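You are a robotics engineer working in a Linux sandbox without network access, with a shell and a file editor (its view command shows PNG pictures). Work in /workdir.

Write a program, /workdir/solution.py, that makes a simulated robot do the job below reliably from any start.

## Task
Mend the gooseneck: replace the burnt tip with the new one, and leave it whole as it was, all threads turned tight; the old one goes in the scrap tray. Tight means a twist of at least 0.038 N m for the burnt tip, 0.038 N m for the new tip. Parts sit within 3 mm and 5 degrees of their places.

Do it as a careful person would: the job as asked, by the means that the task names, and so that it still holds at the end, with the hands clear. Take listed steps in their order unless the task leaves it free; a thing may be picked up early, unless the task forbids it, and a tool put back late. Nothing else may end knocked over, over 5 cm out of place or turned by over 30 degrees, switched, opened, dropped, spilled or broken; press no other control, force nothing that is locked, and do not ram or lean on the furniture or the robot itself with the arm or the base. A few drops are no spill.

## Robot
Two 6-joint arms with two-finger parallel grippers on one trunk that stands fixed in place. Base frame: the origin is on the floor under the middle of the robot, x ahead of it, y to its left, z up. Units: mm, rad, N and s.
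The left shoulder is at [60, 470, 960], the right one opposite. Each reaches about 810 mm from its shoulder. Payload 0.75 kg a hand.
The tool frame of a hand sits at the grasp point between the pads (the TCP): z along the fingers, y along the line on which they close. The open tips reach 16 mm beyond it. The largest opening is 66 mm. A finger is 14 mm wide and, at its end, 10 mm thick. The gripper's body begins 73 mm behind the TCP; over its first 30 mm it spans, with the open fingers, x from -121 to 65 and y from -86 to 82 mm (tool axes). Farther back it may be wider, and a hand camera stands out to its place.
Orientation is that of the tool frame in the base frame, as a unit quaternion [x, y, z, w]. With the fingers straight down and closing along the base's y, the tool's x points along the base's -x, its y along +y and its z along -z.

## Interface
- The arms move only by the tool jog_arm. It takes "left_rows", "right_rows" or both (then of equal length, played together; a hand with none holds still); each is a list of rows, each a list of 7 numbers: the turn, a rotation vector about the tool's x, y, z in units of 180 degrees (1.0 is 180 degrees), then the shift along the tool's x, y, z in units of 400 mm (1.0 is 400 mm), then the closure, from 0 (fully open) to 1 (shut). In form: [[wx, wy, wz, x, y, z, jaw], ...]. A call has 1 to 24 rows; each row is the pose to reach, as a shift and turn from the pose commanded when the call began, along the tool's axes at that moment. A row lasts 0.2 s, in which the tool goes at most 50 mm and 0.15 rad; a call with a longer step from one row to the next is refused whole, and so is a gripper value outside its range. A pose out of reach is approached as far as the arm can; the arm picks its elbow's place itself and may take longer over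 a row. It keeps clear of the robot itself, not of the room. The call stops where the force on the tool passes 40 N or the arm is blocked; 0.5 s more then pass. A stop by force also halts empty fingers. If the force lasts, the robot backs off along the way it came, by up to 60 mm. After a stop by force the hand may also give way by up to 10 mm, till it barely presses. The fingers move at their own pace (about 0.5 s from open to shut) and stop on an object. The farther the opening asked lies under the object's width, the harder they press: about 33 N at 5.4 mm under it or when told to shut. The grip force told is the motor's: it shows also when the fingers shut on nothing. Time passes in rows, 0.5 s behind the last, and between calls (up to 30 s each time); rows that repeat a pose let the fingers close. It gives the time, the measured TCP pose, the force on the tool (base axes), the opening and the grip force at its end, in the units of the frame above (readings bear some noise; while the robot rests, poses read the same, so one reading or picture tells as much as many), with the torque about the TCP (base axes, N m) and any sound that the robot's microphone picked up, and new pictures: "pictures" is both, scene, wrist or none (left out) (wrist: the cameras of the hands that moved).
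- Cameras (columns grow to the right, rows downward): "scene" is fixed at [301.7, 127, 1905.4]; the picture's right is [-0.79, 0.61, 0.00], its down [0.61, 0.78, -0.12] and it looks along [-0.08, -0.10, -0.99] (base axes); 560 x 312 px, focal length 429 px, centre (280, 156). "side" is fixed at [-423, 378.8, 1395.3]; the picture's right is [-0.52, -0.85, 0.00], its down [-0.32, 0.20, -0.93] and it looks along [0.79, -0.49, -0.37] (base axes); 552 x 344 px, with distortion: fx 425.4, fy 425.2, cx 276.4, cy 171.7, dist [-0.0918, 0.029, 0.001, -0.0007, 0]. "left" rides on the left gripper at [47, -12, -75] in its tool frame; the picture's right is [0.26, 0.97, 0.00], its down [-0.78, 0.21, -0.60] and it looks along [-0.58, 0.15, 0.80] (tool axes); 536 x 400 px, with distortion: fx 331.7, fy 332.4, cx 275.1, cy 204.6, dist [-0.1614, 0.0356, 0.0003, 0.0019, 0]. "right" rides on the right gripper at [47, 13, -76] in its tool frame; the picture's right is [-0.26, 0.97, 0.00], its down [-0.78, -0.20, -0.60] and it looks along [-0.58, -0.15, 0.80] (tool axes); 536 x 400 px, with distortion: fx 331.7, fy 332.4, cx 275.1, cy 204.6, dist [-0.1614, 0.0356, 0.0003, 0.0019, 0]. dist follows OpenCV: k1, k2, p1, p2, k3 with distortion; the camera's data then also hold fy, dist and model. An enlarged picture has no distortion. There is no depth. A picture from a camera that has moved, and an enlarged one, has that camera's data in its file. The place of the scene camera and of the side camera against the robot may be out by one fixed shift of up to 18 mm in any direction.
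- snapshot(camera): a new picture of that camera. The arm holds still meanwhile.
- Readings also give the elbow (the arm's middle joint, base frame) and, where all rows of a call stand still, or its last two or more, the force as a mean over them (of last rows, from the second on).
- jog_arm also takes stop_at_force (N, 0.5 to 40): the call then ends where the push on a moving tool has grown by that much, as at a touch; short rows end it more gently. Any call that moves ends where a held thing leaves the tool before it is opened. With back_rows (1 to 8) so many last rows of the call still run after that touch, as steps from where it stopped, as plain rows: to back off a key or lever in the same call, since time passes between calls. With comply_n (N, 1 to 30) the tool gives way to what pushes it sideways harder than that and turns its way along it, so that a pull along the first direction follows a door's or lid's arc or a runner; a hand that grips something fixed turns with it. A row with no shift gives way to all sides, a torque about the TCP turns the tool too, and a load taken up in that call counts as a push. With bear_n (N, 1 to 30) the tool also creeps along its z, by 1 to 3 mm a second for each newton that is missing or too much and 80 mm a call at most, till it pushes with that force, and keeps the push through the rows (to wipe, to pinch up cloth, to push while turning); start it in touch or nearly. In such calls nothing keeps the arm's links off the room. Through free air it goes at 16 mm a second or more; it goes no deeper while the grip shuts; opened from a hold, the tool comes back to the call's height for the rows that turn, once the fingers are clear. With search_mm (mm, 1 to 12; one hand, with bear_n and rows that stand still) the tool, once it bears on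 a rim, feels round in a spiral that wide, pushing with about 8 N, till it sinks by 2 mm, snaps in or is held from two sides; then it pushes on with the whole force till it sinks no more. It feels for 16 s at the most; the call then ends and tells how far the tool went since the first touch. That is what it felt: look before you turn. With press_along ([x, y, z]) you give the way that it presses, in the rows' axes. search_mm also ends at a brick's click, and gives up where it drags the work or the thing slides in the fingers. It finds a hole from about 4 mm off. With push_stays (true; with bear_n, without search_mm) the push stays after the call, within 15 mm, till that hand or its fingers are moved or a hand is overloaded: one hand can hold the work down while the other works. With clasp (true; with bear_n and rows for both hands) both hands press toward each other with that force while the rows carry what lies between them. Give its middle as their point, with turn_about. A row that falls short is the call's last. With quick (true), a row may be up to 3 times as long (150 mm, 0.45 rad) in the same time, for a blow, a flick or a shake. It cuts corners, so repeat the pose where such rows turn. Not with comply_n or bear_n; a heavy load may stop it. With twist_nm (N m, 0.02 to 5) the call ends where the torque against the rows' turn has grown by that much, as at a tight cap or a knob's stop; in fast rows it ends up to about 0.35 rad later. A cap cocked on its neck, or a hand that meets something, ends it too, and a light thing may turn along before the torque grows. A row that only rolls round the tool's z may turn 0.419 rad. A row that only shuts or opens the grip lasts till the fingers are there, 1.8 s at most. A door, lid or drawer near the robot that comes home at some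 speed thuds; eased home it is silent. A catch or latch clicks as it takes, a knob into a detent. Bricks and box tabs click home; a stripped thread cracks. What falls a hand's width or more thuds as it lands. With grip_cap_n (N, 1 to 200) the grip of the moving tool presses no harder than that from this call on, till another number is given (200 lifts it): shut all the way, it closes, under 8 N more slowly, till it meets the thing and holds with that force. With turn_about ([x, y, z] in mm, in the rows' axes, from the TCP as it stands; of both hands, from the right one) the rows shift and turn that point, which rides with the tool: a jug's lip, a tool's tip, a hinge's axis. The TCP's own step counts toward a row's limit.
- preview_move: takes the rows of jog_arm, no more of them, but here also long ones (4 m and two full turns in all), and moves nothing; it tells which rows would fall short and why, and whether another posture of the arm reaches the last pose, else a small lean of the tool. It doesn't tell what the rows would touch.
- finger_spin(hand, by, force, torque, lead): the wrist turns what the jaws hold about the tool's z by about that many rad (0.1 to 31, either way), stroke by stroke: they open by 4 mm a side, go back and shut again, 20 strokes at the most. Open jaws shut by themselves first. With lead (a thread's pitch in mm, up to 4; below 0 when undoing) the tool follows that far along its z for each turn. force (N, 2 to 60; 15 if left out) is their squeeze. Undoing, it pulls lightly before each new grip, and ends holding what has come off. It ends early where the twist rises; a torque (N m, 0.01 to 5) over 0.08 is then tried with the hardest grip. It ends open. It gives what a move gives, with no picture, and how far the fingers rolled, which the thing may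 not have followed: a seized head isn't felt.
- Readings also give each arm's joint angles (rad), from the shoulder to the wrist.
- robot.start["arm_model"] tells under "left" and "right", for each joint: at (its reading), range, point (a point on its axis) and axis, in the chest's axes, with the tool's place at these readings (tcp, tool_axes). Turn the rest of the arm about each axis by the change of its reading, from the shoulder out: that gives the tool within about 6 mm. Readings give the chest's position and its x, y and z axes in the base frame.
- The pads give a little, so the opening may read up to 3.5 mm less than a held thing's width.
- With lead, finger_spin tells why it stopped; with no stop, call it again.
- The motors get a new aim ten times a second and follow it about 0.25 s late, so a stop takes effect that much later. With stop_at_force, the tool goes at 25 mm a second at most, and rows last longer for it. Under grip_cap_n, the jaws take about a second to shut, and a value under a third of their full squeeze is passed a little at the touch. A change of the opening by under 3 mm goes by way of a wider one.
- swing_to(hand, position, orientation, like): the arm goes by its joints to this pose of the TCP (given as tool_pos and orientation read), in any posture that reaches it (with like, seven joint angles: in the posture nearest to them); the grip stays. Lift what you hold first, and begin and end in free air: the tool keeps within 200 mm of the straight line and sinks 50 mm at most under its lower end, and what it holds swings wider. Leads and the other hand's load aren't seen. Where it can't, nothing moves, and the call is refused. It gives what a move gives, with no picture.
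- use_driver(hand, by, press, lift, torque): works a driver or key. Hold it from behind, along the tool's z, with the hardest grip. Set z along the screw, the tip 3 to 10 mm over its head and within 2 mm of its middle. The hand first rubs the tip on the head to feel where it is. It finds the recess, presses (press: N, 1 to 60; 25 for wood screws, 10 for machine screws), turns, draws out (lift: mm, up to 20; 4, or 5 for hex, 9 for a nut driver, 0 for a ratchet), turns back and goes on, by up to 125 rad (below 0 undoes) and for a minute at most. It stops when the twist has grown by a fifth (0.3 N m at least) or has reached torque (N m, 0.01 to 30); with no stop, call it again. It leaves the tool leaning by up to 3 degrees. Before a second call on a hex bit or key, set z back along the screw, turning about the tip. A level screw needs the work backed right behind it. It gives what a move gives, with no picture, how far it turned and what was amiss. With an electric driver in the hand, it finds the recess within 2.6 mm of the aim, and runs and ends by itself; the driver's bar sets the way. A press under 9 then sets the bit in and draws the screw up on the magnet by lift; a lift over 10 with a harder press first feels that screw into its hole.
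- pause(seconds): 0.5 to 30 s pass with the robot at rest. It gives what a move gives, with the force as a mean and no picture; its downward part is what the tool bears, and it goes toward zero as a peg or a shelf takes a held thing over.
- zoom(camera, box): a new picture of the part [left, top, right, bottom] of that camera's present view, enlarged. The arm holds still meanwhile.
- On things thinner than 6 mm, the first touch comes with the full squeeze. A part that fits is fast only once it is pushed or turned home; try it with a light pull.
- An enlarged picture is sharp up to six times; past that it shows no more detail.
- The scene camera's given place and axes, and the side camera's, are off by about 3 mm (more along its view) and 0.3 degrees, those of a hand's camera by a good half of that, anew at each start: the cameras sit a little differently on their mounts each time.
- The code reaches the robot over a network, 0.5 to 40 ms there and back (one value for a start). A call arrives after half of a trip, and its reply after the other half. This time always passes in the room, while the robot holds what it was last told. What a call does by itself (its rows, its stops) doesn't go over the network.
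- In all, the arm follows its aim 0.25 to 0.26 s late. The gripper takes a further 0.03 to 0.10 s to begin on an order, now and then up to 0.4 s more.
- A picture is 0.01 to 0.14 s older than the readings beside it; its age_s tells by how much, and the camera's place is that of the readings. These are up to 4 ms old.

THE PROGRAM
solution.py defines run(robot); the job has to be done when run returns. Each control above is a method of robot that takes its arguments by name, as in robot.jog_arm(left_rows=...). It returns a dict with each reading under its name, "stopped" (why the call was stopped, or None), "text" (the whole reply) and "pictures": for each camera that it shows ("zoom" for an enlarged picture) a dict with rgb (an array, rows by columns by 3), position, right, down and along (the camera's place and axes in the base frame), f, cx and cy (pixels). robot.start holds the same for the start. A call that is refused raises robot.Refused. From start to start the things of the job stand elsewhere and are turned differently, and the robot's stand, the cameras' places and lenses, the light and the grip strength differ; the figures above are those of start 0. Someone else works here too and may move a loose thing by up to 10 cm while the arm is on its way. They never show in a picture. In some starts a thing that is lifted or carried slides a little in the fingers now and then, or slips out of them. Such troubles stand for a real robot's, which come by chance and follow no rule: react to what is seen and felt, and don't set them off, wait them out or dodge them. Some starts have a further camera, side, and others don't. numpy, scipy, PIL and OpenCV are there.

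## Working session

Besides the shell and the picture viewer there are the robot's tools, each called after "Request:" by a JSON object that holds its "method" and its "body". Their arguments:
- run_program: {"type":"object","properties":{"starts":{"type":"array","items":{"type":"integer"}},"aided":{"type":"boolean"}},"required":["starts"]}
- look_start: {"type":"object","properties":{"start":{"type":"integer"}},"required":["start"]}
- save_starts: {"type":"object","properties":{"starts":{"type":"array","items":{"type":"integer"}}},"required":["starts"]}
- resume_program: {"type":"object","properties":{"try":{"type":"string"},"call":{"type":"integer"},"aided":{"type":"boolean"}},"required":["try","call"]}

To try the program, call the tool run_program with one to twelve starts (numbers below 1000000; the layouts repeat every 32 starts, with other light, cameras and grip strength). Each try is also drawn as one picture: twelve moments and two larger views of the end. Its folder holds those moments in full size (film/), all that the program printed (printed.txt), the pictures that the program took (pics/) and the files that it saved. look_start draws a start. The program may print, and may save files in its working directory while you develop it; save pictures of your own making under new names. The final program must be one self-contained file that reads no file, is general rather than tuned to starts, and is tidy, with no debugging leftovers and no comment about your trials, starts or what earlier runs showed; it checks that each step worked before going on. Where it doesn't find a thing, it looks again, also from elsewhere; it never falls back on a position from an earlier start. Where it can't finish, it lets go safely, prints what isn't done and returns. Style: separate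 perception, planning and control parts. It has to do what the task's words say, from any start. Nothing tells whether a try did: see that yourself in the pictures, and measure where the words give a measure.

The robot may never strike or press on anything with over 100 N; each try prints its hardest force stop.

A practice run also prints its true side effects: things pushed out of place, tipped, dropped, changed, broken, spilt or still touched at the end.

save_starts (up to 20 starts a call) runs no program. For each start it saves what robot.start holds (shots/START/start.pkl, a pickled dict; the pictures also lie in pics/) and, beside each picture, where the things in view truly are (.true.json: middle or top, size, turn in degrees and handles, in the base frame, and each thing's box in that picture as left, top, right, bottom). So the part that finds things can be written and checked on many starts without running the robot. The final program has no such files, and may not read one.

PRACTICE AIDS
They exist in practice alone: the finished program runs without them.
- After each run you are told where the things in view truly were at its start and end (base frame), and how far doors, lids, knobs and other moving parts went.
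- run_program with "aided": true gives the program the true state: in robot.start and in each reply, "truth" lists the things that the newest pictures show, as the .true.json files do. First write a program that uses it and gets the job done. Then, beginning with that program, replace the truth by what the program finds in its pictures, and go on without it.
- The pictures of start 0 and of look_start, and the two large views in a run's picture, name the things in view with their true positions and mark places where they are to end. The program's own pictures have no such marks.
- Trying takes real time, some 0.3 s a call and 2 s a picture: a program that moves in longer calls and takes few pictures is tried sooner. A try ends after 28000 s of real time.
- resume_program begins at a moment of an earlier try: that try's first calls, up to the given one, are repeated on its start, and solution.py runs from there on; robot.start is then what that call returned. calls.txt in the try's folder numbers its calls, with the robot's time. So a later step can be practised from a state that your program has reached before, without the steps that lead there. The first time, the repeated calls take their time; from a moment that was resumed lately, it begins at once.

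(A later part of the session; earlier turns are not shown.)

```bash
cd /workdir; wc -l src/*.py; cat build.py ed.py; cat src/a_geometry.py src/a_shapes.py src/b_view.py
```

```text
  114 src/a_geometry.py
   59 src/a_shapes.py
   98 src/b_view.py
  156 src/c_table.py
   66 src/d_edges.py
  247 src/e_things.py
  140 src/j_room.py
   62 src/k_kin.py
  186 src/l_plan.py
  196 src/m_hand.py
  218 src/n_scout.py
  433 src/p_job.py
 1975 total
import glob
open('/workdir/sol.py','w').write('\n\n'.join(open(f).read() for f in sorted(glob.glob('/workdir/src/*.py'))))
def sub(p,*pairs):
    p='/workdir/'+p; s=open(p).read()
    for a,b in pairs:
        assert s.count(a)==1,(p,a,s.count(a)); s=s.replace(a,b)
    open(p,'w').write(s)
"""Mends the gooseneck of a welding torch: nozzle off, burnt tip to the scrap tray, new tip in, nozzle on.

The arms read their own pose only to some millimetres and degrees, so the hand cameras are located
against the hole pattern of the welding table, and all parts are measured in that frame.
Units: mm, rad, N.
"""
from dataclasses import dataclass, replace
from functools import lru_cache, partial
from itertools import chain, islice
from typing import Callable

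import cv2
import numpy as np
from scipy import ndimage
from scipy.optimize import least_squares
from scipy.spatial.transform import Rotation

UP = np.array([0.0, 0.0, 1.0])


class Trouble(Exception):
    """A step cannot be done."""


class Mishap(Exception):
    """A step went wrong and may be tried again."""


# ======================================================================================================
# Geometry and known shapes
# ======================================================================================================

def unit(v):
    v = np.asarray(v, float)
    return v / np.maximum(np.linalg.norm(v, axis=-1, keepdims=True), 1e-12)


def turn(vector):
    return Rotation.from_rotvec(vector).as_matrix()


def turn_of(matrix):
    return Rotation.from_matrix(matrix).as_rotvec()


def about(axis, angle):
    """Rotation matrices about the coordinate axis 0, 1 or 2."""
    i, j = (axis + 1) % 3, (axis + 2) % 3
    R = np.zeros(np.shape(angle) + (3, 3))
    R[..., axis, axis] = 1
    R[..., i, i] = R[..., j, j] = np.cos(angle)
    R[..., j, i], R[..., i, j] = np.sin(angle), -np.sin(angle)
    return R


def pose(rotation=np.eye(3), position=(0.0, 0.0, 0.0)):
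    result = np.eye(4)
    result[:3, :3], result[:3, 3] = rotation, position
    return result


def inverse(T):
    return pose(T[:3, :3].T, -T[:3, :3].T @ T[:3, 3])


def moved(T, shift):
    return pose(T[:3, :3], T[:3, 3] + shift)


def apply(T, points):
    return np.asarray(points, float) @ T[:3, :3].T + T[:3, 3]


def level(angle):
    return np.array([np.cos(angle), np.sin(angle), 0.0])


def axis_frame(foot, axis):
    """A frame at the foot of a round part, z along it; y is level."""
    axis = unit(axis)
    side = np.cross(UP, axis)
    side = unit(side) if np.linalg.norm(side) > 1e-6 else np.array([0.0, 1.0, 0.0])
    return pose(np.c_[np.cross(side, axis), side, axis], foot)


def lean_of(frame):
    """Angle between a frame's z and the vertical."""
    return np.arccos(np.clip(frame[2, 2], -1, 1))


def mesh(*axes):
    return np.stack(np.meshgrid(*axes), -1)


def grid(x, y, z=0.0):
    """All points with these coordinates, as a list."""
    return mesh(*map(np.atleast_1d, (x, y, z))).reshape(-1, 3).astype(float)


def spread(reach, step):
    """Evenly spaced values from -reach to reach."""
    return step * np.arange(-round(reach / step), round(reach / step) + 1)


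def ramp(value, low, high):
    return np.clip((value - low) / (high - low), 0, 1)


def finger_sections(opening, side):
    """Corners of one finger's cross-sections from its end to the gripper's body, in the tool frame."""
    back = np.arange(0.0, 90.0, 5.0)[:, None, None]
    x = np.array([-1.3, 8.5, 8.5, -1.3])[:, None] + back * np.array([-0.41, 0.184, 0.184, -0.41])[:, None]
    y = np.array([0.0, 0.0, 1.4, 1.4])[:, None] + back * np.array([0.113, 0.113, 0.484, 0.484])[:, None]
    return np.concatenate([x, side * (opening / 2 + y), 16.0 - back + 0 * x], -1)
@dataclass(frozen=True, eq=False)
class Shape:
    """A round part: its radius over the height above its foot, and the circles that show as edges."""
    heights: tuple
    radii: tuple
    rims: tuple

    @property
    def length(self):
        return self.heights[-1]

    @property
    def width(self):
        return 2 * max(self.radii)

    def radius(self, height):
        return np.interp(height, self.heights, self.radii, left=0, right=0)

    def middle(self, frame):
        return apply(frame, [0, 0, self.length / 2])

    def surface(self, frame, step=4.0):
        angle, height = mesh(np.arange(0, 2 * np.pi, 2 * step / self.width),
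                             np.linspace(0, self.length, int(self.length / step) + 2)).reshape(-1, 2).T
        return apply(frame, around(angle, self.radius(height), height))

    def outline(self, frame, eye):
        """Points and tangents of the edges that are seen from the eye."""
        eye, step = apply(inverse(frame), eye), self.length / 48
        height = np.arange(step / 2, self.length, step)
        radius = self.radius(height)
        slope = (self.radius(height + 0.01) - self.radius(height - 0.01)) / 0.02
        cosine = (radius + slope * (eye[2] - height)) / max(np.hypot(*eye[:2]), 1e-6)
        height, radius, slope, cosine = (a[abs(cosine) < 1] for a in (height, radius, slope, cosine))
        flanks = [np.arctan2(eye[1], eye[0]) + side * np.arccos(cosine) for side in (-1, 1)]
        points, tangents = [around(a, radius, height) for a in flanks], [around(a, slope, 1.0) for a in flanks]
        for height, radius in self.rims:
            angle = np.linspace(0, 2 * np.pi, max(int(6 * radius / step), 12) + 4)[1:]
            points.append(around(angle, radius, height))
            tangents.append(around(angle + np.pi / 2, 1.0, 0.0))
        points, tangents = np.concatenate(points), unit(np.concatenate(tangents))
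        sight = points[:, None] + unit(eye - points)[:, None] * np.geomspace(0.5, self.length, 14)[:, None]
        seen = (np.hypot(sight[..., 0], sight[..., 1]) > self.radius(sight[..., 2]) - 0.05).all(1)
        return apply(frame, points[seen]), tangents[seen] @ frame[:3, :3].T


def around(angle, radius, height):
    return np.stack(np.broadcast_arrays(radius * np.cos(angle), radius * np.sin(angle), height), -1)


TIP = Shape((0, 2.0, 2.1, 8.1, 8.2, 29.1, 35.9, 36.3), (3, 3, 3.85, 3.85, 5.2, 5.2, 3.05, 2.4),
            ((0, 3), (8.3, 5.15), (35.9, 3.07), (36.3, 0.6)))
NOZZLE = Shape((0, 46, 65.1), (12, 12, 6.1), ((0.4, 12), (65.1, 6.1), (65.1, 4.05)))

# The gooseneck in its own frame: origin on the table under the nozzle, y along the neck.
PLATE_SIZE, PLATE_MIDDLE = np.array([102.0, 154.0]), np.array([-21.0, 42.0, 8.0])
CLAMP_TOP = np.array([0.0, 92.0, 52.0])
NOZZLE_SEAT, TIP_SEAT, SOCKET_TOP = 92.3, 118.2, 126.2
TRAY_SIZE, TRAY_HEIGHT, TRAY_FLOOR = np.array([100.0, 75.0]), 24.0, 4.0
# ======================================================================================================
# Perception: pictures
# ======================================================================================================

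class View:
    """A picture with its lens and its pose; for a hand camera also where its fingers hide the room."""

    def __init__(self, picture, T=None):
        self.rgb = np.ascontiguousarray(picture["rgb"]).astype(np.float32)
        self.size = np.array(self.rgb.shape[1::-1])
        self.focal = np.array([picture["f"], picture.get("fy", picture["f"])])
        self.centre = np.array([picture["cx"], picture["cy"]]) - 0.5
        self.dist = np.array(picture.get("dist", np.zeros(5)), float)
        axes = Rotation.from_matrix(np.c_[picture["right"], picture["down"], picture["along"]]).as_matrix()
        self.T = pose(axes, picture["position"]) if T is None else T
        self.clear = np.ones(self.rgb.shape[:2], np.float32)

    @property
    def eye(self):
        return self.T[:3, 3]

    def scale(self, point):
        """Pixels per millimetre at a point."""
        return self.focal[0] / max((point - self.eye) @ self.T[:3, 2], 1.0)

    def project(self, points, T=None):
        T = self.T if T is None else T
        local = (np.asarray(points, float) - T[:3, 3]) @ T[:3, :3]
        depth = np.maximum(local[..., 2], 1e-3)
        x, y = local[..., 0] / depth, local[..., 1] / depth
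        r = np.minimum(x * x + y * y, 2.0)
        k1, k2, p1, p2, _ = self.dist
        k = 1 + k1 * r + k2 * r * r
        bent = [x * k + 2 * p1 * x * y + p2 * (r + 2 * x * x), y * k + p1 * (r + 2 * y * y) + 2 * p2 * x * y]
        return np.stack(bent, -1) * self.focal + self.centre

    def rays(self, pixels):
        matrix = np.array([[self.focal[0], 0, self.centre[0]], [0, self.focal[1], self.centre[1]], [0, 0, 1]])
        flat = cv2.undistortPointsIter(np.asarray(pixels, float).reshape(-1, 1, 2), matrix, self.dist,
                                       None, None, (3, 30, 1e-9)).reshape(-1, 2)
        return np.c_[flat, np.ones(len(flat))] @ self.T[:3, :3].T

    def on_plane(self, pixels, z):
        rays = self.rays(pixels)
        return self.eye + rays * ((z - self.eye[2]) / rays[:, 2])[:, None]

    def hide(self, points, margin=3):
        """Marks the outline of a convex body as hiding the room."""
        pixels = self.project(points[(points - self.eye) @ self.T[:3, 2] > 8])
        outline = cv2.convexHull(np.clip(pixels, -5000, 5000).astype(np.int32))
        cv2.fillConvexPoly(self.clear, outline, 0)
        cv2.polylines(self.clear, [outline], True, 0, 2 * margin)

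    def shows(self, points):
        return sample(self.clear, self.project(points)) > 0.99

    def plan(self, image, area, z):
        """An image of this view laid flat on the plane at height z, and where that plane is seen."""
        pixels = self.project(area.points(z))
        return sample(image, pixels), sample(self.clear, pixels) > 0.99


def sample(image, pixels):
    """Bilinear values of an image at any array of pixels; zero outside it."""
    flat = np.clip(pixels.reshape(-1, 2), -9, 30000).astype(np.float32)
    padded = np.zeros((-(-max(len(flat), 1) // 1024) * 1024, 2), np.float32)
    padded[:len(flat)] = flat
    values = cv2.remap(image, padded.reshape(-1, 1024, 2), None, cv2.INTER_LINEAR)
    return values.reshape(len(padded), *image.shape[2:])[:len(flat)].reshape(*pixels.shape[:-1], *image.shape[2:])


@dataclass
class Area:
    """A level rectangle, cut into square cells."""
    low: np.ndarray
    high: np.ndarray
    step: float

    @classmethod
    def around(cls, point, half, step):
        return cls(np.asarray(point)[:2] - half, np.asarray(point)[:2] + half, step)

    def points(self, z):
        flat = mesh(*(np.arange(a, b, self.step) for a, b in zip(self.low, self.high)))
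        return np.dstack([flat, np.full(flat.shape[:2], z)])

    def cells(self, points):
        return (np.asarray(points)[..., :2] - self.low) / self.step

    def place(self, row, column):
        return self.low + self.step * np.stack([column, row], -1)


def peaks(score, spacing, least):
    """Rows and columns of the local maxima of an image, the best first."""
    rows, columns = np.nonzero((score == ndimage.maximum_filter(score, int(spacing))) & (score > least))
    order = np.argsort(-score[rows, columns])
    return rows[order], columns[order]
```

```bash
cd /workdir; cat src/c_table.py src/d_edges.py
```

```text
# ======================================================================================================
# Perception: the table's hole pattern as the frame of reference
# ======================================================================================================

HOLE_PITCH = 50.0
HOLE_RIM = 8.6


@dataclass
class Table:
    z: float
    origin: np.ndarray
    yaw: float

    def in_pitches(self, points):
        return (np.asarray(points)[..., :2] - self.origin) @ about(2, self.yaw)[:2, :2] / HOLE_PITCH

    def at(self, pitches):
        flat = self.origin + HOLE_PITCH * np.asarray(pitches) @ about(2, self.yaw)[:2, :2].T
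        return np.concatenate([flat, np.full(flat.shape[:-1] + (1,), self.z)], -1)

    def nearest_hole(self, points):
        return self.at(np.round(self.in_pitches(points)))


def log_grey(view):
    return np.log(cv2.cvtColor(view.rgb, cv2.COLOR_RGB2GRAY) + 12)


def find_table(view, ahead):
    """Height, turn and origin of the hole pattern, from its two strongest waves in the overhead picture."""
    grey = log_grey(view)
    busy = np.minimum(abs(cv2.GaussianBlur(grey, (0, 0), 0.7) - cv2.medianBlur(grey, 5)), 0.25)
    area = Area.around(ahead, 640, 2.5)
    flat, seen = view.plan(busy, area, ahead[2])
    flat = (flat - flat[seen].mean()) * seen
    xs, ys = (np.arange(low, high, area.step) - middle for low, high, middle in zip(area.low, area.high, ahead))

    def waves(yaws, pitches):
        k = 2j * np.pi * np.stack([np.cos(yaws), np.sin(yaws)]) / pitches
        return np.array([((np.exp(np.outer(ky, ys)) @ flat) * np.exp(np.outer(kx, xs))).sum(1)
                         for kx, ky in (k, (-k[1], k[0]))])

    yaw, pitch = 0.0, 52.0
    for yaw_span, pitch_span, count in ((np.pi / 4, 12, 60), (0.04, 0.6, 15), (0.006, 0.1, 9)):
        options = mesh(yaw + np.linspace(-yaw_span, yaw_span, count),
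                       pitch + np.linspace(-pitch_span, pitch_span, count)).reshape(-1, 2)
        sums = waves(*options.T)
        best = abs(sums).prod(0).argmax()
        yaw, pitch = options[best]
    hole = ahead[:2] + about(2, yaw)[:2, :2] @ np.angle(sums[:, best]) * pitch / (2 * np.pi)
    scale = HOLE_PITCH / pitch
    return Table(view.eye[2] + (ahead[2] - view.eye[2]) * scale, view.eye[:2] + (hole - view.eye[:2]) * scale, yaw)


def find_holes(view, table):
    """Pixels of ring-shaped things as large as a hole, and how clearly each shows."""
    height = view.eye[2] - table.z
    area = Area.around(view.eye, 1.6 * height, 1.0)
    flat, seen = view.plan(log_grey(view), area, table.z)
    gy, gx = np.gradient(cv2.GaussianBlur(flat, (0, 0), 0.6))
    strength = gx * gx + gy * gy + 0.06 ** 2
    x, y = np.moveaxis(mesh(np.arange(-12.0, 13), np.arange(-12.0, 13)), -1, 0)
    radius = np.hypot(x, y) + 1e-6
    ring = np.exp(-0.5 * ((radius - HOLE_RIM) / 0.7) ** 2)
    ring /= ring.sum() * radius ** 2
    score = (cv2.filter2D((gx * gx - gy * gy) / strength, -1, ring * (x * x - y * y))
             + cv2.filter2D(2 * gx * gy / strength, -1, ring * 2 * x * y))
    score *= cv2.erode(seen.astype(np.uint8), np.ones((16, 16), np.uint8))
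    rows, columns = peaks(score, 20, 0.22)
    return view.project(area.points(table.z)[rows, columns]), score[rows, columns]


def refit_camera(view, misfit, scale):
    """Moves the view's pose so that misfit(pose) gets small, and returns what is left of it."""
    first = view.T

    def changed(x):
        return pose(turn(x[:3] / 300) @ first[:3, :3], first[:3, 3] + x[3:])

    result = least_squares(lambda x: np.r_[misfit(changed(x)), 0.02 * x], np.zeros(6), loss="cauchy", f_scale=scale)
    view.T = changed(result.x)
    return result.fun[:-6]


def align_roughly(view, table):
    """Corrects a camera pose that is up to 8 degrees and half a pitch off. Tells whether it could."""
    pixels, weights = find_holes(view, table)
    if len(pixels) < 6:
        return False
    angles = np.radians(np.arange(-8, 8.1, 1.0))
    tilts = turn(np.c_[mesh(angles, angles).reshape(-1, 2), np.zeros(len(angles) ** 2)])
    rays = np.einsum("kij,nj->kni", tilts, view.rays(pixels))
    ground = (rays[..., 0] + 1j * rays[..., 1]) / -rays[..., 2]
    options = []
    for yaw in np.radians(np.arange(-7.5, 7.6, 1.5)):
        for height in view.eye[2] - table.z + np.arange(-45, 46, 5.0):
            phase = ground * np.exp(1j * (yaw - table.yaw)) * height * 2 * np.pi / HOLE_PITCH
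            sums = np.array([np.exp(1j * phase.real) @ weights, np.exp(1j * phase.imag) @ weights])
            k = abs(sums).sum(0).argmax()
            options.append((abs(sums[:, k]).sum(), k, yaw, height, -np.angle(sums[:, k]) / (2 * np.pi)))
    _, k, yaw, height, fraction = max(options, key=lambda option: option[0])
    below = table.at(fraction + np.round(table.in_pitches(view.eye) - fraction))
    view.T = pose(about(2, yaw) @ tilts[k] @ view.T[:3, :3], below + height * UP)
    for gate in (7, 3):
        found = view.on_plane(pixels, table.z)
        holes = table.nearest_hole(found)
        near = np.linalg.norm(holes - found, axis=1) < gate
        if near.sum() < 6:
            return False
        refit_camera(view, lambda T: ((view.project(holes[near], T) - pixels[near]) * weights[near, None]).ravel(), 0.5)
    return True


def align_finely(view, table):
    """Fits the camera pose to the bright far rims of the holes. Tells whether enough of them agree."""
    grey = cv2.resize(cv2.cvtColor(view.rgb, cv2.COLOR_RGB2GRAY), None, fx=3, fy=3, interpolation=cv2.INTER_CUBIC)
    grey = cv2.GaussianBlur(grey, (0, 0), 1.0)
    holes = table.at(np.round(table.in_pitches(view.eye)) + mesh(np.arange(-14, 15), np.arange(-14, 15)).reshape(-1, 2))
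    away = holes - view.eye
    angle = np.arctan2(away[:, 1], away[:, 0])[:, None] + np.radians(np.arange(-75, 76, 15))
    outward = np.stack([np.cos(angle), np.sin(angle), 0 * angle], -1).reshape(-1, 3)
    rims = np.repeat(holes, angle.shape[1], 0) + HOLE_RIM * outward - UP
    usable = view.shows(rims) & (unit(rims - view.eye)[:, 2] < -0.42)
    rims, tangents = rims[usable], np.cross(UP, outward[usable])
    for span in (4, 2.5, 1.5, 1, 1):
        pixels, normals = across(view, rims, tangents)
        steps = np.arange(-span - 2, span + 2.01, 0.25)
        profile = sample(grey, (pixels[:, None] + steps[:, None] * normals[:, None]) * 3 + 1)
        ridge = (profile[:, 8:-8] - np.maximum(profile[:, :-16], profile[:, 16:])) / (profile[:, 8:-8] + 20)
        offset, strength = best_peak(profile[:, 7:-7], steps[7:-7], ridge)
        good = strength > 0.15
        if good.sum() < 40:
            return False
        weight = np.minimum(strength[good], 0.5) * 2
        left = refit_camera(view, lambda T: weight * (((view.project(rims[good], T) - pixels[good])
                                                      * normals[good]).sum(1) - offset[good]), 0.2 * span)
    view.quality = (good.sum(), len(good), np.median(abs(left / weight)))
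    return np.median(abs(left / weight)) < 0.2


def across(view, points, tangents, T=None):
    """Pixels of points on curves, and the curves' normals in the picture."""
    pixels = view.project(points, T)
    along = view.project(points + 0.05 * tangents, T) - pixels
    return pixels, unit(along[..., ::-1] * [1, -1])


def best_peak(profile, steps, merit):
    """For each row of profiles: the place of the inner local maximum with the most merit, and that merit."""
    is_peak = (profile[:, 1:-1] >= profile[:, :-2]) & (profile[:, 1:-1] > profile[:, 2:])
    merit = np.where(is_peak, merit, 0)
    rows, best = np.arange(len(profile)), merit.argmax(1)
    before, top, after = (profile[rows, best + k] for k in range(3))
    shift = 0.5 * (before - after) / np.minimum(before - 2 * top + after, -1e-6)
    return steps[best + 1] + np.clip(shift, -1, 1) * (steps[1] - steps[0]), merit[rows, best]
# ======================================================================================================
# Perception: fitting outlines to edges
# ======================================================================================================

class Edges:
    """Colour gradients of a view."""

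    def __init__(self, view, blur=0.8):
        tones = cv2.GaussianBlur(np.sqrt(view.rgb + 4) * 16, (0, 0), blur)
        self.dx, self.dy = cv2.Sobel(tones, cv2.CV_32F, 1, 0) / 8, cv2.Sobel(tones, cv2.CV_32F, 0, 1) / 8
        self.dx, self.dy = self.dx * view.clear[..., None], self.dy * view.clear[..., None]
        xx, yy, xy = ((a * b).mean(-1) for a, b in ((self.dx, self.dx), (self.dy, self.dy), (self.dx, self.dy)))
        self.direction = np.dstack([xx - yy, 2 * xy]) / (xx + yy + (4 / blur) ** 2)[..., None]

    def agreement(self, pixels, normals):
        """From 1 where a clear edge lies across the normal to -1 where one lies along it."""
        x, y = normals[..., 0], normals[..., 1]
        return (sample(self.direction, pixels) * np.stack([x * x - y * y, 2 * x * y], -1)).sum(-1)

    def profile(self, pixels, normals, steps):
        """Strength of edges that lie across the normals, at the given steps along them."""
        at = pixels[:, None] + steps[:, None] * normals[:, None]
        dx, dy = sample(self.dx, at), sample(self.dy, at)
        nx, ny = normals[:, None, :1], normals[:, None, 1:]
        crossing = np.sqrt(((dx * nx + dy * ny) ** 2).mean(-1))
        return np.maximum(crossing - np.sqrt(((dx * ny - dy * nx) ** 2).mean(-1)), 0)

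    def nearest(self, pixels, normals, span):
        """Offset of the likeliest edge within span pixels of each point, and its weight."""
        steps = np.linspace(-span, span, max(13, int(4 * span) + 1))
        profile = self.profile(pixels, normals, steps)
        inner = profile[:, 1:-1]
        merit = inner / (inner.max(1, keepdims=True) + 2) * np.exp(-(steps[1:-1] / span) ** 2)
        return best_peak(profile, steps, merit)


def finger_edges(opening):
    """Points and tangents of those edges of the two fingers that the hand camera sees."""
    outer, inner, flank = np.array([[0.182, 0.484, -1], [0.184, 0.113, -1], [-0.409, 0.113, -1]])
    a, b, c, d = np.array([[8.47, -0.09, 15.8], [-1.27, -0.27, 15.33], [8.55, 1.36, 15.82], [2.09, 1.77, -1.74]])
    lines = [(c, c + 28 * outer), (a, a + 34 * inner), (a, b), (b, b + 40 * flank),
             (d, d + 20 * inner), (d, d + 24 * flank)]
    runs = [np.linspace(p, q, int(np.linalg.norm(q - p)) + 2)[1:-1] for p, q in lines]
    points = np.concatenate(runs) + [0, opening / 2, 0]
    tangents = np.concatenate([unit(np.gradient(run, axis=0)) for run in runs])
    return np.r_[points, points * [1, -1, 1]], np.r_[tangents, tangents * [1, -1, 1]]


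def find_mount(view, rough, opening):
    """The hand camera's pose in the tool frame, from how it sees the open fingers."""
    points, tangents = finger_edges(opening)
    edges = Edges(view)
    pixels, normals = across(view, points, tangents, rough)
    slopes = np.array([((view.project(points, moved(rough, step)) - pixels) * normals).sum(1) for step in np.eye(3)])
    profile = edges.profile(pixels, normals, np.arange(-40, 40.1, 0.5))[::2]
    shifts = mesh(np.arange(-6, 6.1, 0.25), np.arange(-6, 6.1, 0.25), np.arange(-7, 7.1, 0.5)).reshape(-1, 3)
    shifts = shifts @ rough[:3, :3].T
    index = np.clip(np.rint((shifts @ slopes[:, ::2] + 40) * 2).astype(np.int16), 0, profile.shape[1] - 1)
    mount = moved(rough, shifts[(profile / (profile + 3))[np.arange(len(profile)), index].mean(1).argmax()])
    for span in (3, 2, 2):
        pixels, normals = across(view, points, tangents, mount)
        offset, weight = edges.nearest(pixels, normals, span)
        fit = least_squares(lambda x: weight * (((view.project(points, moved(mount, x)) - pixels) * normals).sum(1)
                                                - offset), np.zeros(3), loss="cauchy", f_scale=0.4)
        mount = moved(mount, fit.x)
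    return mount
```

```bash
cd /workdir; cat src/e_things.py
```

```text
# ======================================================================================================
# Perception: finding things
# ======================================================================================================

def tints(view):
    """Logarithms of red over green and of green over blue, and the brightness of red."""
    rgb = cv2.GaussianBlur(view.rgb, (0, 0), 0.6)
    log = np.log(rgb + 8)
    return log[..., 0] - log[..., 1], log[..., 1] - log[..., 2], rgb[..., 0]


def yellow(view):
    warm, green, _ = tints(view)
    return ramp(green, 0.25, 0.38) * ramp(green - 1.6 * warm, 0, 0.12)


def red(view):
    warm, green, bright = tints(view)
    return ramp(warm, 0.28, 0.42) * ramp(0.45 * warm - green, 0, 0.1) * ramp(bright, 45, 75)


def copper(view):
    warm, green, bright = tints(view)
    return ramp(warm, 0.24, 0.42) * ramp(green - 0.4 * warm, 0, 0.12) * ramp(bright, 30, 70)


def soot(view):
    warm, green, bright = tints(view)
    return ramp(warm, 0.1, 0.2) * ramp(warm - green, -0.12, 0) * ramp(green - 0.2 * warm, 0, 0.06) * ramp(bright, 130, 90)


def steel(view):
    warm, green, bright = tints(view)
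    return ramp(np.hypot(warm, green), 0.3, 0.15) * ramp(bright, 45, 80) * ramp(bright, 254, 235)


def evidence(view, image, points, height):
    """For a body of this height over each point: 1 where the image shows it, -0.3 where not, 0 where hidden."""
    ends = [view.project(points + rise * UP) for rise in {0.0, height}]
    return np.min([(1.3 * sample(image, pixels) - 0.3) * sample(view.clear, pixels) for pixels in ends], 0)


def inside(frame, size):
    return apply(frame, grid(spread(size[0] / 2 - 5, 3), spread(size[1] / 2 - 5, 3)))


def find_box(view, image, near, reach, size, height, least_share):
    """The level frame at the height of near in which a box covers the image's bright patch; None without one."""
    yaw = 0.0
    for step, turns in ((4.0, spread(np.pi / 2, 0.087)), (1.0, spread(0.1, 0.0125))):
        area = Area.around(near, reach + max(size), step)
        flat = evidence(view, image, area.points(near[2]), height)
        cells = mesh(*[spread(0.8 * max(size), step)] * 2)
        options = []
        for angle in yaw + turns:
            outside = (abs(cells @ about(2, angle)[:2, :2]) - size / 2).max(-1)
            kernel = ramp(outside, step / 2, -step / 2) - ramp(outside, 0, step) * (outside < 12)
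            score = cv2.filter2D(flat, -1, kernel, borderType=cv2.BORDER_CONSTANT)
            options.append((score.max(), angle, area.place(*np.unravel_index(score.argmax(), score.shape))))
        _, yaw, place = max(options, key=lambda option: option[0])
        near, reach = np.r_[place, near[2]], 0.0
    frame = pose(about(2, yaw), near)
    return frame if evidence(view, image, inside(frame, size), height).clip(0).mean() > least_share else None


def find_gooseneck(view, table, near, reach):
    """The gooseneck's frame, from its yellow plate and the dark clamp on it; None if it is not seen."""
    image = yellow(view)
    plate = find_box(view, image, np.r_[near[:2], table.z + PLATE_MIDDLE[2]], reach, PLATE_SIZE, 0.0, 0.33)
    if plate is None:
        return None
    frames = [plate @ pose(about(2, angle)) @ pose(position=-PLATE_MIDDLE) for angle in (0, np.pi)]
    clamp = CLAMP_TOP + grid(spread(18, 3), spread(18, 3))
    return min(frames, key=lambda T: sample(image, view.project(apply(T, clamp))).mean())


def find_tray(view, table, near, reach):
    """The frame on the table under the middle of the red tray; None if it is not seen."""
    return find_box(view, red(view), np.r_[near[:2], table.z], reach, TRAY_SIZE, TRAY_HEIGHT, 0.5)


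def shows_tray(view, frame):
    """Whether enough of the tray is seen in this frame, and nothing speaks against it."""
    votes = evidence(view, red(view), inside(frame, TRAY_SIZE), TRAY_HEIGHT)
    hits, misses = (votes > 0.3).mean(), (votes < -0.2).mean()
    return hits > 0.15 and misses < 0.2 * hits


def find_bare_squares(view, table, near):
    """Middles of the squares between four holes on which nothing lies."""
    area = Area.around(near, 450, 1.0)
    flat, seen = view.plan(cv2.GaussianBlur(log_grey(view), (0, 0), 1.0), area, table.z)
    busy = np.hypot(*np.gradient(flat)).astype(np.float32)
    squares = table.at(np.round(table.in_pitches(near)) + grid(spread(7, 1), spread(7, 1))[:, :2] + 0.5)
    offsets = grid(spread(25, 2.5), spread(25, 2.5))
    to_hole = np.linalg.norm(abs(offsets[:, :2]) - HOLE_PITCH / 2, axis=1)
    cells = area.cells(squares[:, None] + offsets @ about(2, table.yaw).T)
    values = sample(busy, cells)
    smooth = np.percentile(values[:, to_hole > 18], 96, axis=1) < 0.05
    holed = np.percentile(values[:, to_hole < 12], 85, axis=1) > 0.08
    return squares[smooth & holed & (sample(seen.astype(np.float32), cells).min(1) > 0)]


def find_clutter(view, table, near):
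    """Frames and sizes of the larger coloured things on the table, other than plate and tray."""
    warm, green, bright = tints(view)
    area = Area.around(near, 450, 2.0)
    image = ramp(np.hypot(warm, green), 0.15, 0.25) * ramp(bright, 90, 130) * (1 - yellow(view)) * (1 - red(view))
    patches = ndimage.binary_opening(view.plan(image, area, table.z + 30)[0] > 0.5, np.ones((7, 7)))
    outlines = cv2.findContours(patches.astype(np.uint8), cv2.RETR_EXTERNAL, cv2.CHAIN_APPROX_SIMPLE)[0]
    boxes = [cv2.minAreaRect(outline) for outline in outlines if cv2.contourArea(outline) > 200]
    return [(pose(about(2, np.radians(angle)), np.r_[area.place(row, column), table.z]), area.step * np.array(size))
            for (column, row), size, angle in boxes]


@dataclass
class Fit:
    frame: np.ndarray
    share: float                       # of the outline on which edges were found


def best(fits):
    return max(fits, key=lambda fit: fit.share)


class RoundFinder:
    """Finds a round part in a few views that share one frame of reference."""

    def __init__(self, views, shape, colour):
        self.views, self.shape = views, shape
        self.colours = [colour(view) * view.clear for view in views]
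        self.known_edges = {}

    def edges(self, view, blur):
        blur = round(max(blur, 0.75) * 4) / 4
        if (view, blur) not in self.known_edges:
            self.known_edges[view, blur] = Edges(view, blur)
        return self.known_edges[view, blur]

    def search(self, frames, shifts, blur):
        """Each frame under the shift that suits outline and colour best, with a score; the best first."""
        options = []
        for frame in frames:
            score, middle = 0, self.shape.middle(frame)
            for view, colour in zip(self.views, self.colours):
                points, tangents = (a[::2] for a in self.shape.outline(frame, view.eye))
                edges, normals = self.edges(view, blur * view.scale(middle)), across(view, points, tangents)[1]
                score += edges.agreement(view.project(points + shifts[:, None]), normals).mean(1)
                score += 0.5 * sample(colour, view.project((points[::2] + 0.4 * middle) / 1.4 + shifts[:, None])).mean(1)
            options.append((score.max() / len(self.views), moved(frame, shifts[score.argmax()])))
        return sorted(options, key=lambda option: -option[0])

    def fit(self, frame, axes, doubt, spans=(1.2, 1.2, 0.8, 0.5, 0.5)):
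        """Fits the frame to the edges; doubt is how far it may shift along the axes and turn about them."""
        basis, doubt = pose(axes, self.shape.middle(frame)), np.array(doubt)

        def change(x):
            return basis @ pose(turn(x[3:] * doubt[3:]), x[:3] * doubt[:3]) @ inverse(basis)

        def misfit(x):
            return np.concatenate([weight * ((view.project(apply(change(x), points)) * normals).sum(1) - aim)
                                   for view, points, normals, aim, weight in found] + [0.3 * x])

        x = np.zeros(6)
        for span in spans:
            found, hits = [], []
            for view in self.views:
                scale = view.scale(basis[:3, 3])
                points, tangents = self.shape.outline(change(x) @ frame, view.eye)
                shown = view.shows(points)
                pixels, normals = across(view, points[shown], tangents[shown])
                edges = self.edges(view, 0.25 * span * scale)
                offset, weight = edges.nearest(pixels, normals, max(span * scale, 1.5))
                found.append((view, apply(inverse(change(x)), points[shown]), normals,
                              (pixels * normals).sum(1) + offset, weight / scale / span))
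                hit = (weight > 0.4) & (abs(offset) < max(0.25 * scale, 0.6))
                hits.append(hit.sum() / max(len(hit), 0.7 * len(points)))
            x = least_squares(misfit, x, loss="cauchy", f_scale=0.25).x
        return Fit(change(x) @ frame, np.mean(hits))

    def coloured(self, frame):
        """How much the part, if it is in this frame, shows its own colour."""
        points = apply(frame, grid(0, 0, np.linspace(0.3, 0.9, 9) * self.shape.length))
        points = (points[:, None] + grid(*[spread(0.25, 0.25) * self.shape.width] * 2) @ frame[:3, :3].T).reshape(-1, 3)
        return max(sample(colour, view.project(points)).mean() for view, colour in zip(self.views, self.colours))

    def swivels(self, frame, axis, reach, step=0.087):
        """The frame turned by several angles about an axis through the part's middle."""
        middle = pose(position=self.shape.middle(frame))
        return [middle @ pose(turn(angle * axis)) @ inverse(middle) @ frame for angle in spread(reach, step)]

    def resting(self, middle, ground):
        """The part standing and lying in all directions, with its middle on the first view's ray to a point."""
        view, length = self.views[0], self.shape.length
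        standing, lying = (view.on_plane(view.project(middle), ground + size / 2)[0] for size in (length, self.shape.width))
        return [pose(position=standing - length / 2 * UP)] + [
            axis_frame(lying - length / 2 * level(angle), level(angle)) for angle in np.radians(range(0, 360, 15))]

    def seeds(self, table, near, reach):
        """Points just over the table where the first view shows a blob of the part's colour, the clearest first."""
        area, height = Area.around(near, reach, 1.5), table.z + self.shape.width / 2
        flat = self.views[0].plan(self.colours[0], area, height)[0]
        blur = 0.3 * self.shape.width / area.step
        blobs = cv2.GaussianBlur(flat, (0, 0), blur) - 0.8 * cv2.GaussianBlur(flat, (0, 0), 4 * blur)
        return area.points(height)[peaks(blobs, 5 * blur, 0.08)]

    def candidates(self, table, near, reach, accept):
        """Middles of the likeliest places in the first view, the best first."""
        steps = spread(self.shape.length / 4, self.shape.length / 24)
        options = [self.search(self.resting(seed, table.z), grid(steps, steps), 0.8)[0]
                   for seed in islice(filter(accept, self.seeds(table, near, reach)), 12)]
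        return [self.shape.middle(frame) for score, frame in sorted(options, key=lambda o: -o[0]) if score > 0.3]

    def loose(self, middle, table):
        """The part where it stands, lies or leans near a point, from two views."""
        seeds = [middle] + [seed for seed in self.seeds(table, middle, 40)[:2] if np.linalg.norm((seed - middle)[:2]) > 6]
        coarse, fine, doubt = spread(10, 2), spread(2.4, 0.8), [3, 3, 3, 0.1, 0.1, 0.1]
        frames = [frame for seed in seeds for frame in self.resting(seed, table.z)]
        rough = self.search(frames, grid(coarse, coarse, [0, 4, 8]), 1.0)
        frames = [swivelled for _, frame in rough[:5] for turned in self.swivels(frame, UP, 0.09)
                  for swivelled in self.swivels(turned, turned[:3, 1], 0.12, 0.12)]
        fit = best(self.fit(frame, np.eye(3), doubt) for _, frame in self.search(frames, grid(fine, fine, fine), 0.5)[:4])
        end_for_end = pose(about(1, np.pi), self.shape.length * UP)
        along = grid(0, 0, spread(12, 0.5)) @ fit.frame[:3, :3].T
        starts = self.search([fit.frame, fit.frame @ end_for_end], along, 0.5)
        return best([fit] + [self.fit(frame, np.eye(3), doubt) for _, frame in starts])

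    def upright(self, frame, reach, heights):
        """The part standing within a reach of a frame, and at one of these heights over it."""
        starts = self.search([moved(frame, height * UP) for height in heights], grid(*[spread(reach, 1)] * 2), 0.6)
        return best(self.fit(start, np.eye(3), [3, 3, 1, 0.03, 0.03, 0.01]) for _, start in starts[:4])

    def nearby(self, frame):
        """The part on the same ground as in a frame and close to it, from one view."""
        frames = [frame] if lean_of(frame) < 0.5 else self.swivels(frame, UP, 0.2)
        starts = self.search(frames, grid(spread(7, 0.7), spread(7, 0.7)), 0.5)
        return best(self.fit(start, np.eye(3), [3, 3, 0.15, 0.005, 0.005, 0.1]) for _, start in starts[:2])

    def held(self, frame, axes):
        """The part between the pads, whose normal is the second of the axes; as in the frame unless it has slid."""
        kept = self.fit(frame, axes, [0.4, 0.2, 0.7, 0.005, 0.01, 0.005], (0.8, 0.5, 0.5))
        along = self.search([frame], grid(0, 0, spread(14, 0.4)) @ frame[:3, :3].T, 0.3)[0][1]
        slid = self.fit(along, axes, [0.4, 0.2, 1.5, 0.005, 0.01, 0.005], (0.8, 0.5, 0.5))
        shifts = grid(spread(6, 0.5), 0, spread(12, 0.5)) @ axes.T
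        starts = self.search(self.swivels(frame, axes[:, 1], 0.4, 0.05), shifts, 0.3)
        turned = best(self.fit(start, axes, [3, 0.2, 3, 0.01, 0.1, 0.01], (0.8, 0.5, 0.5)) for _, start in starts[:4])
        return max((kept, 0.12), (slid, 0.08), (turned, 0.0), key=lambda option: option[0].share + option[1])[0]
```

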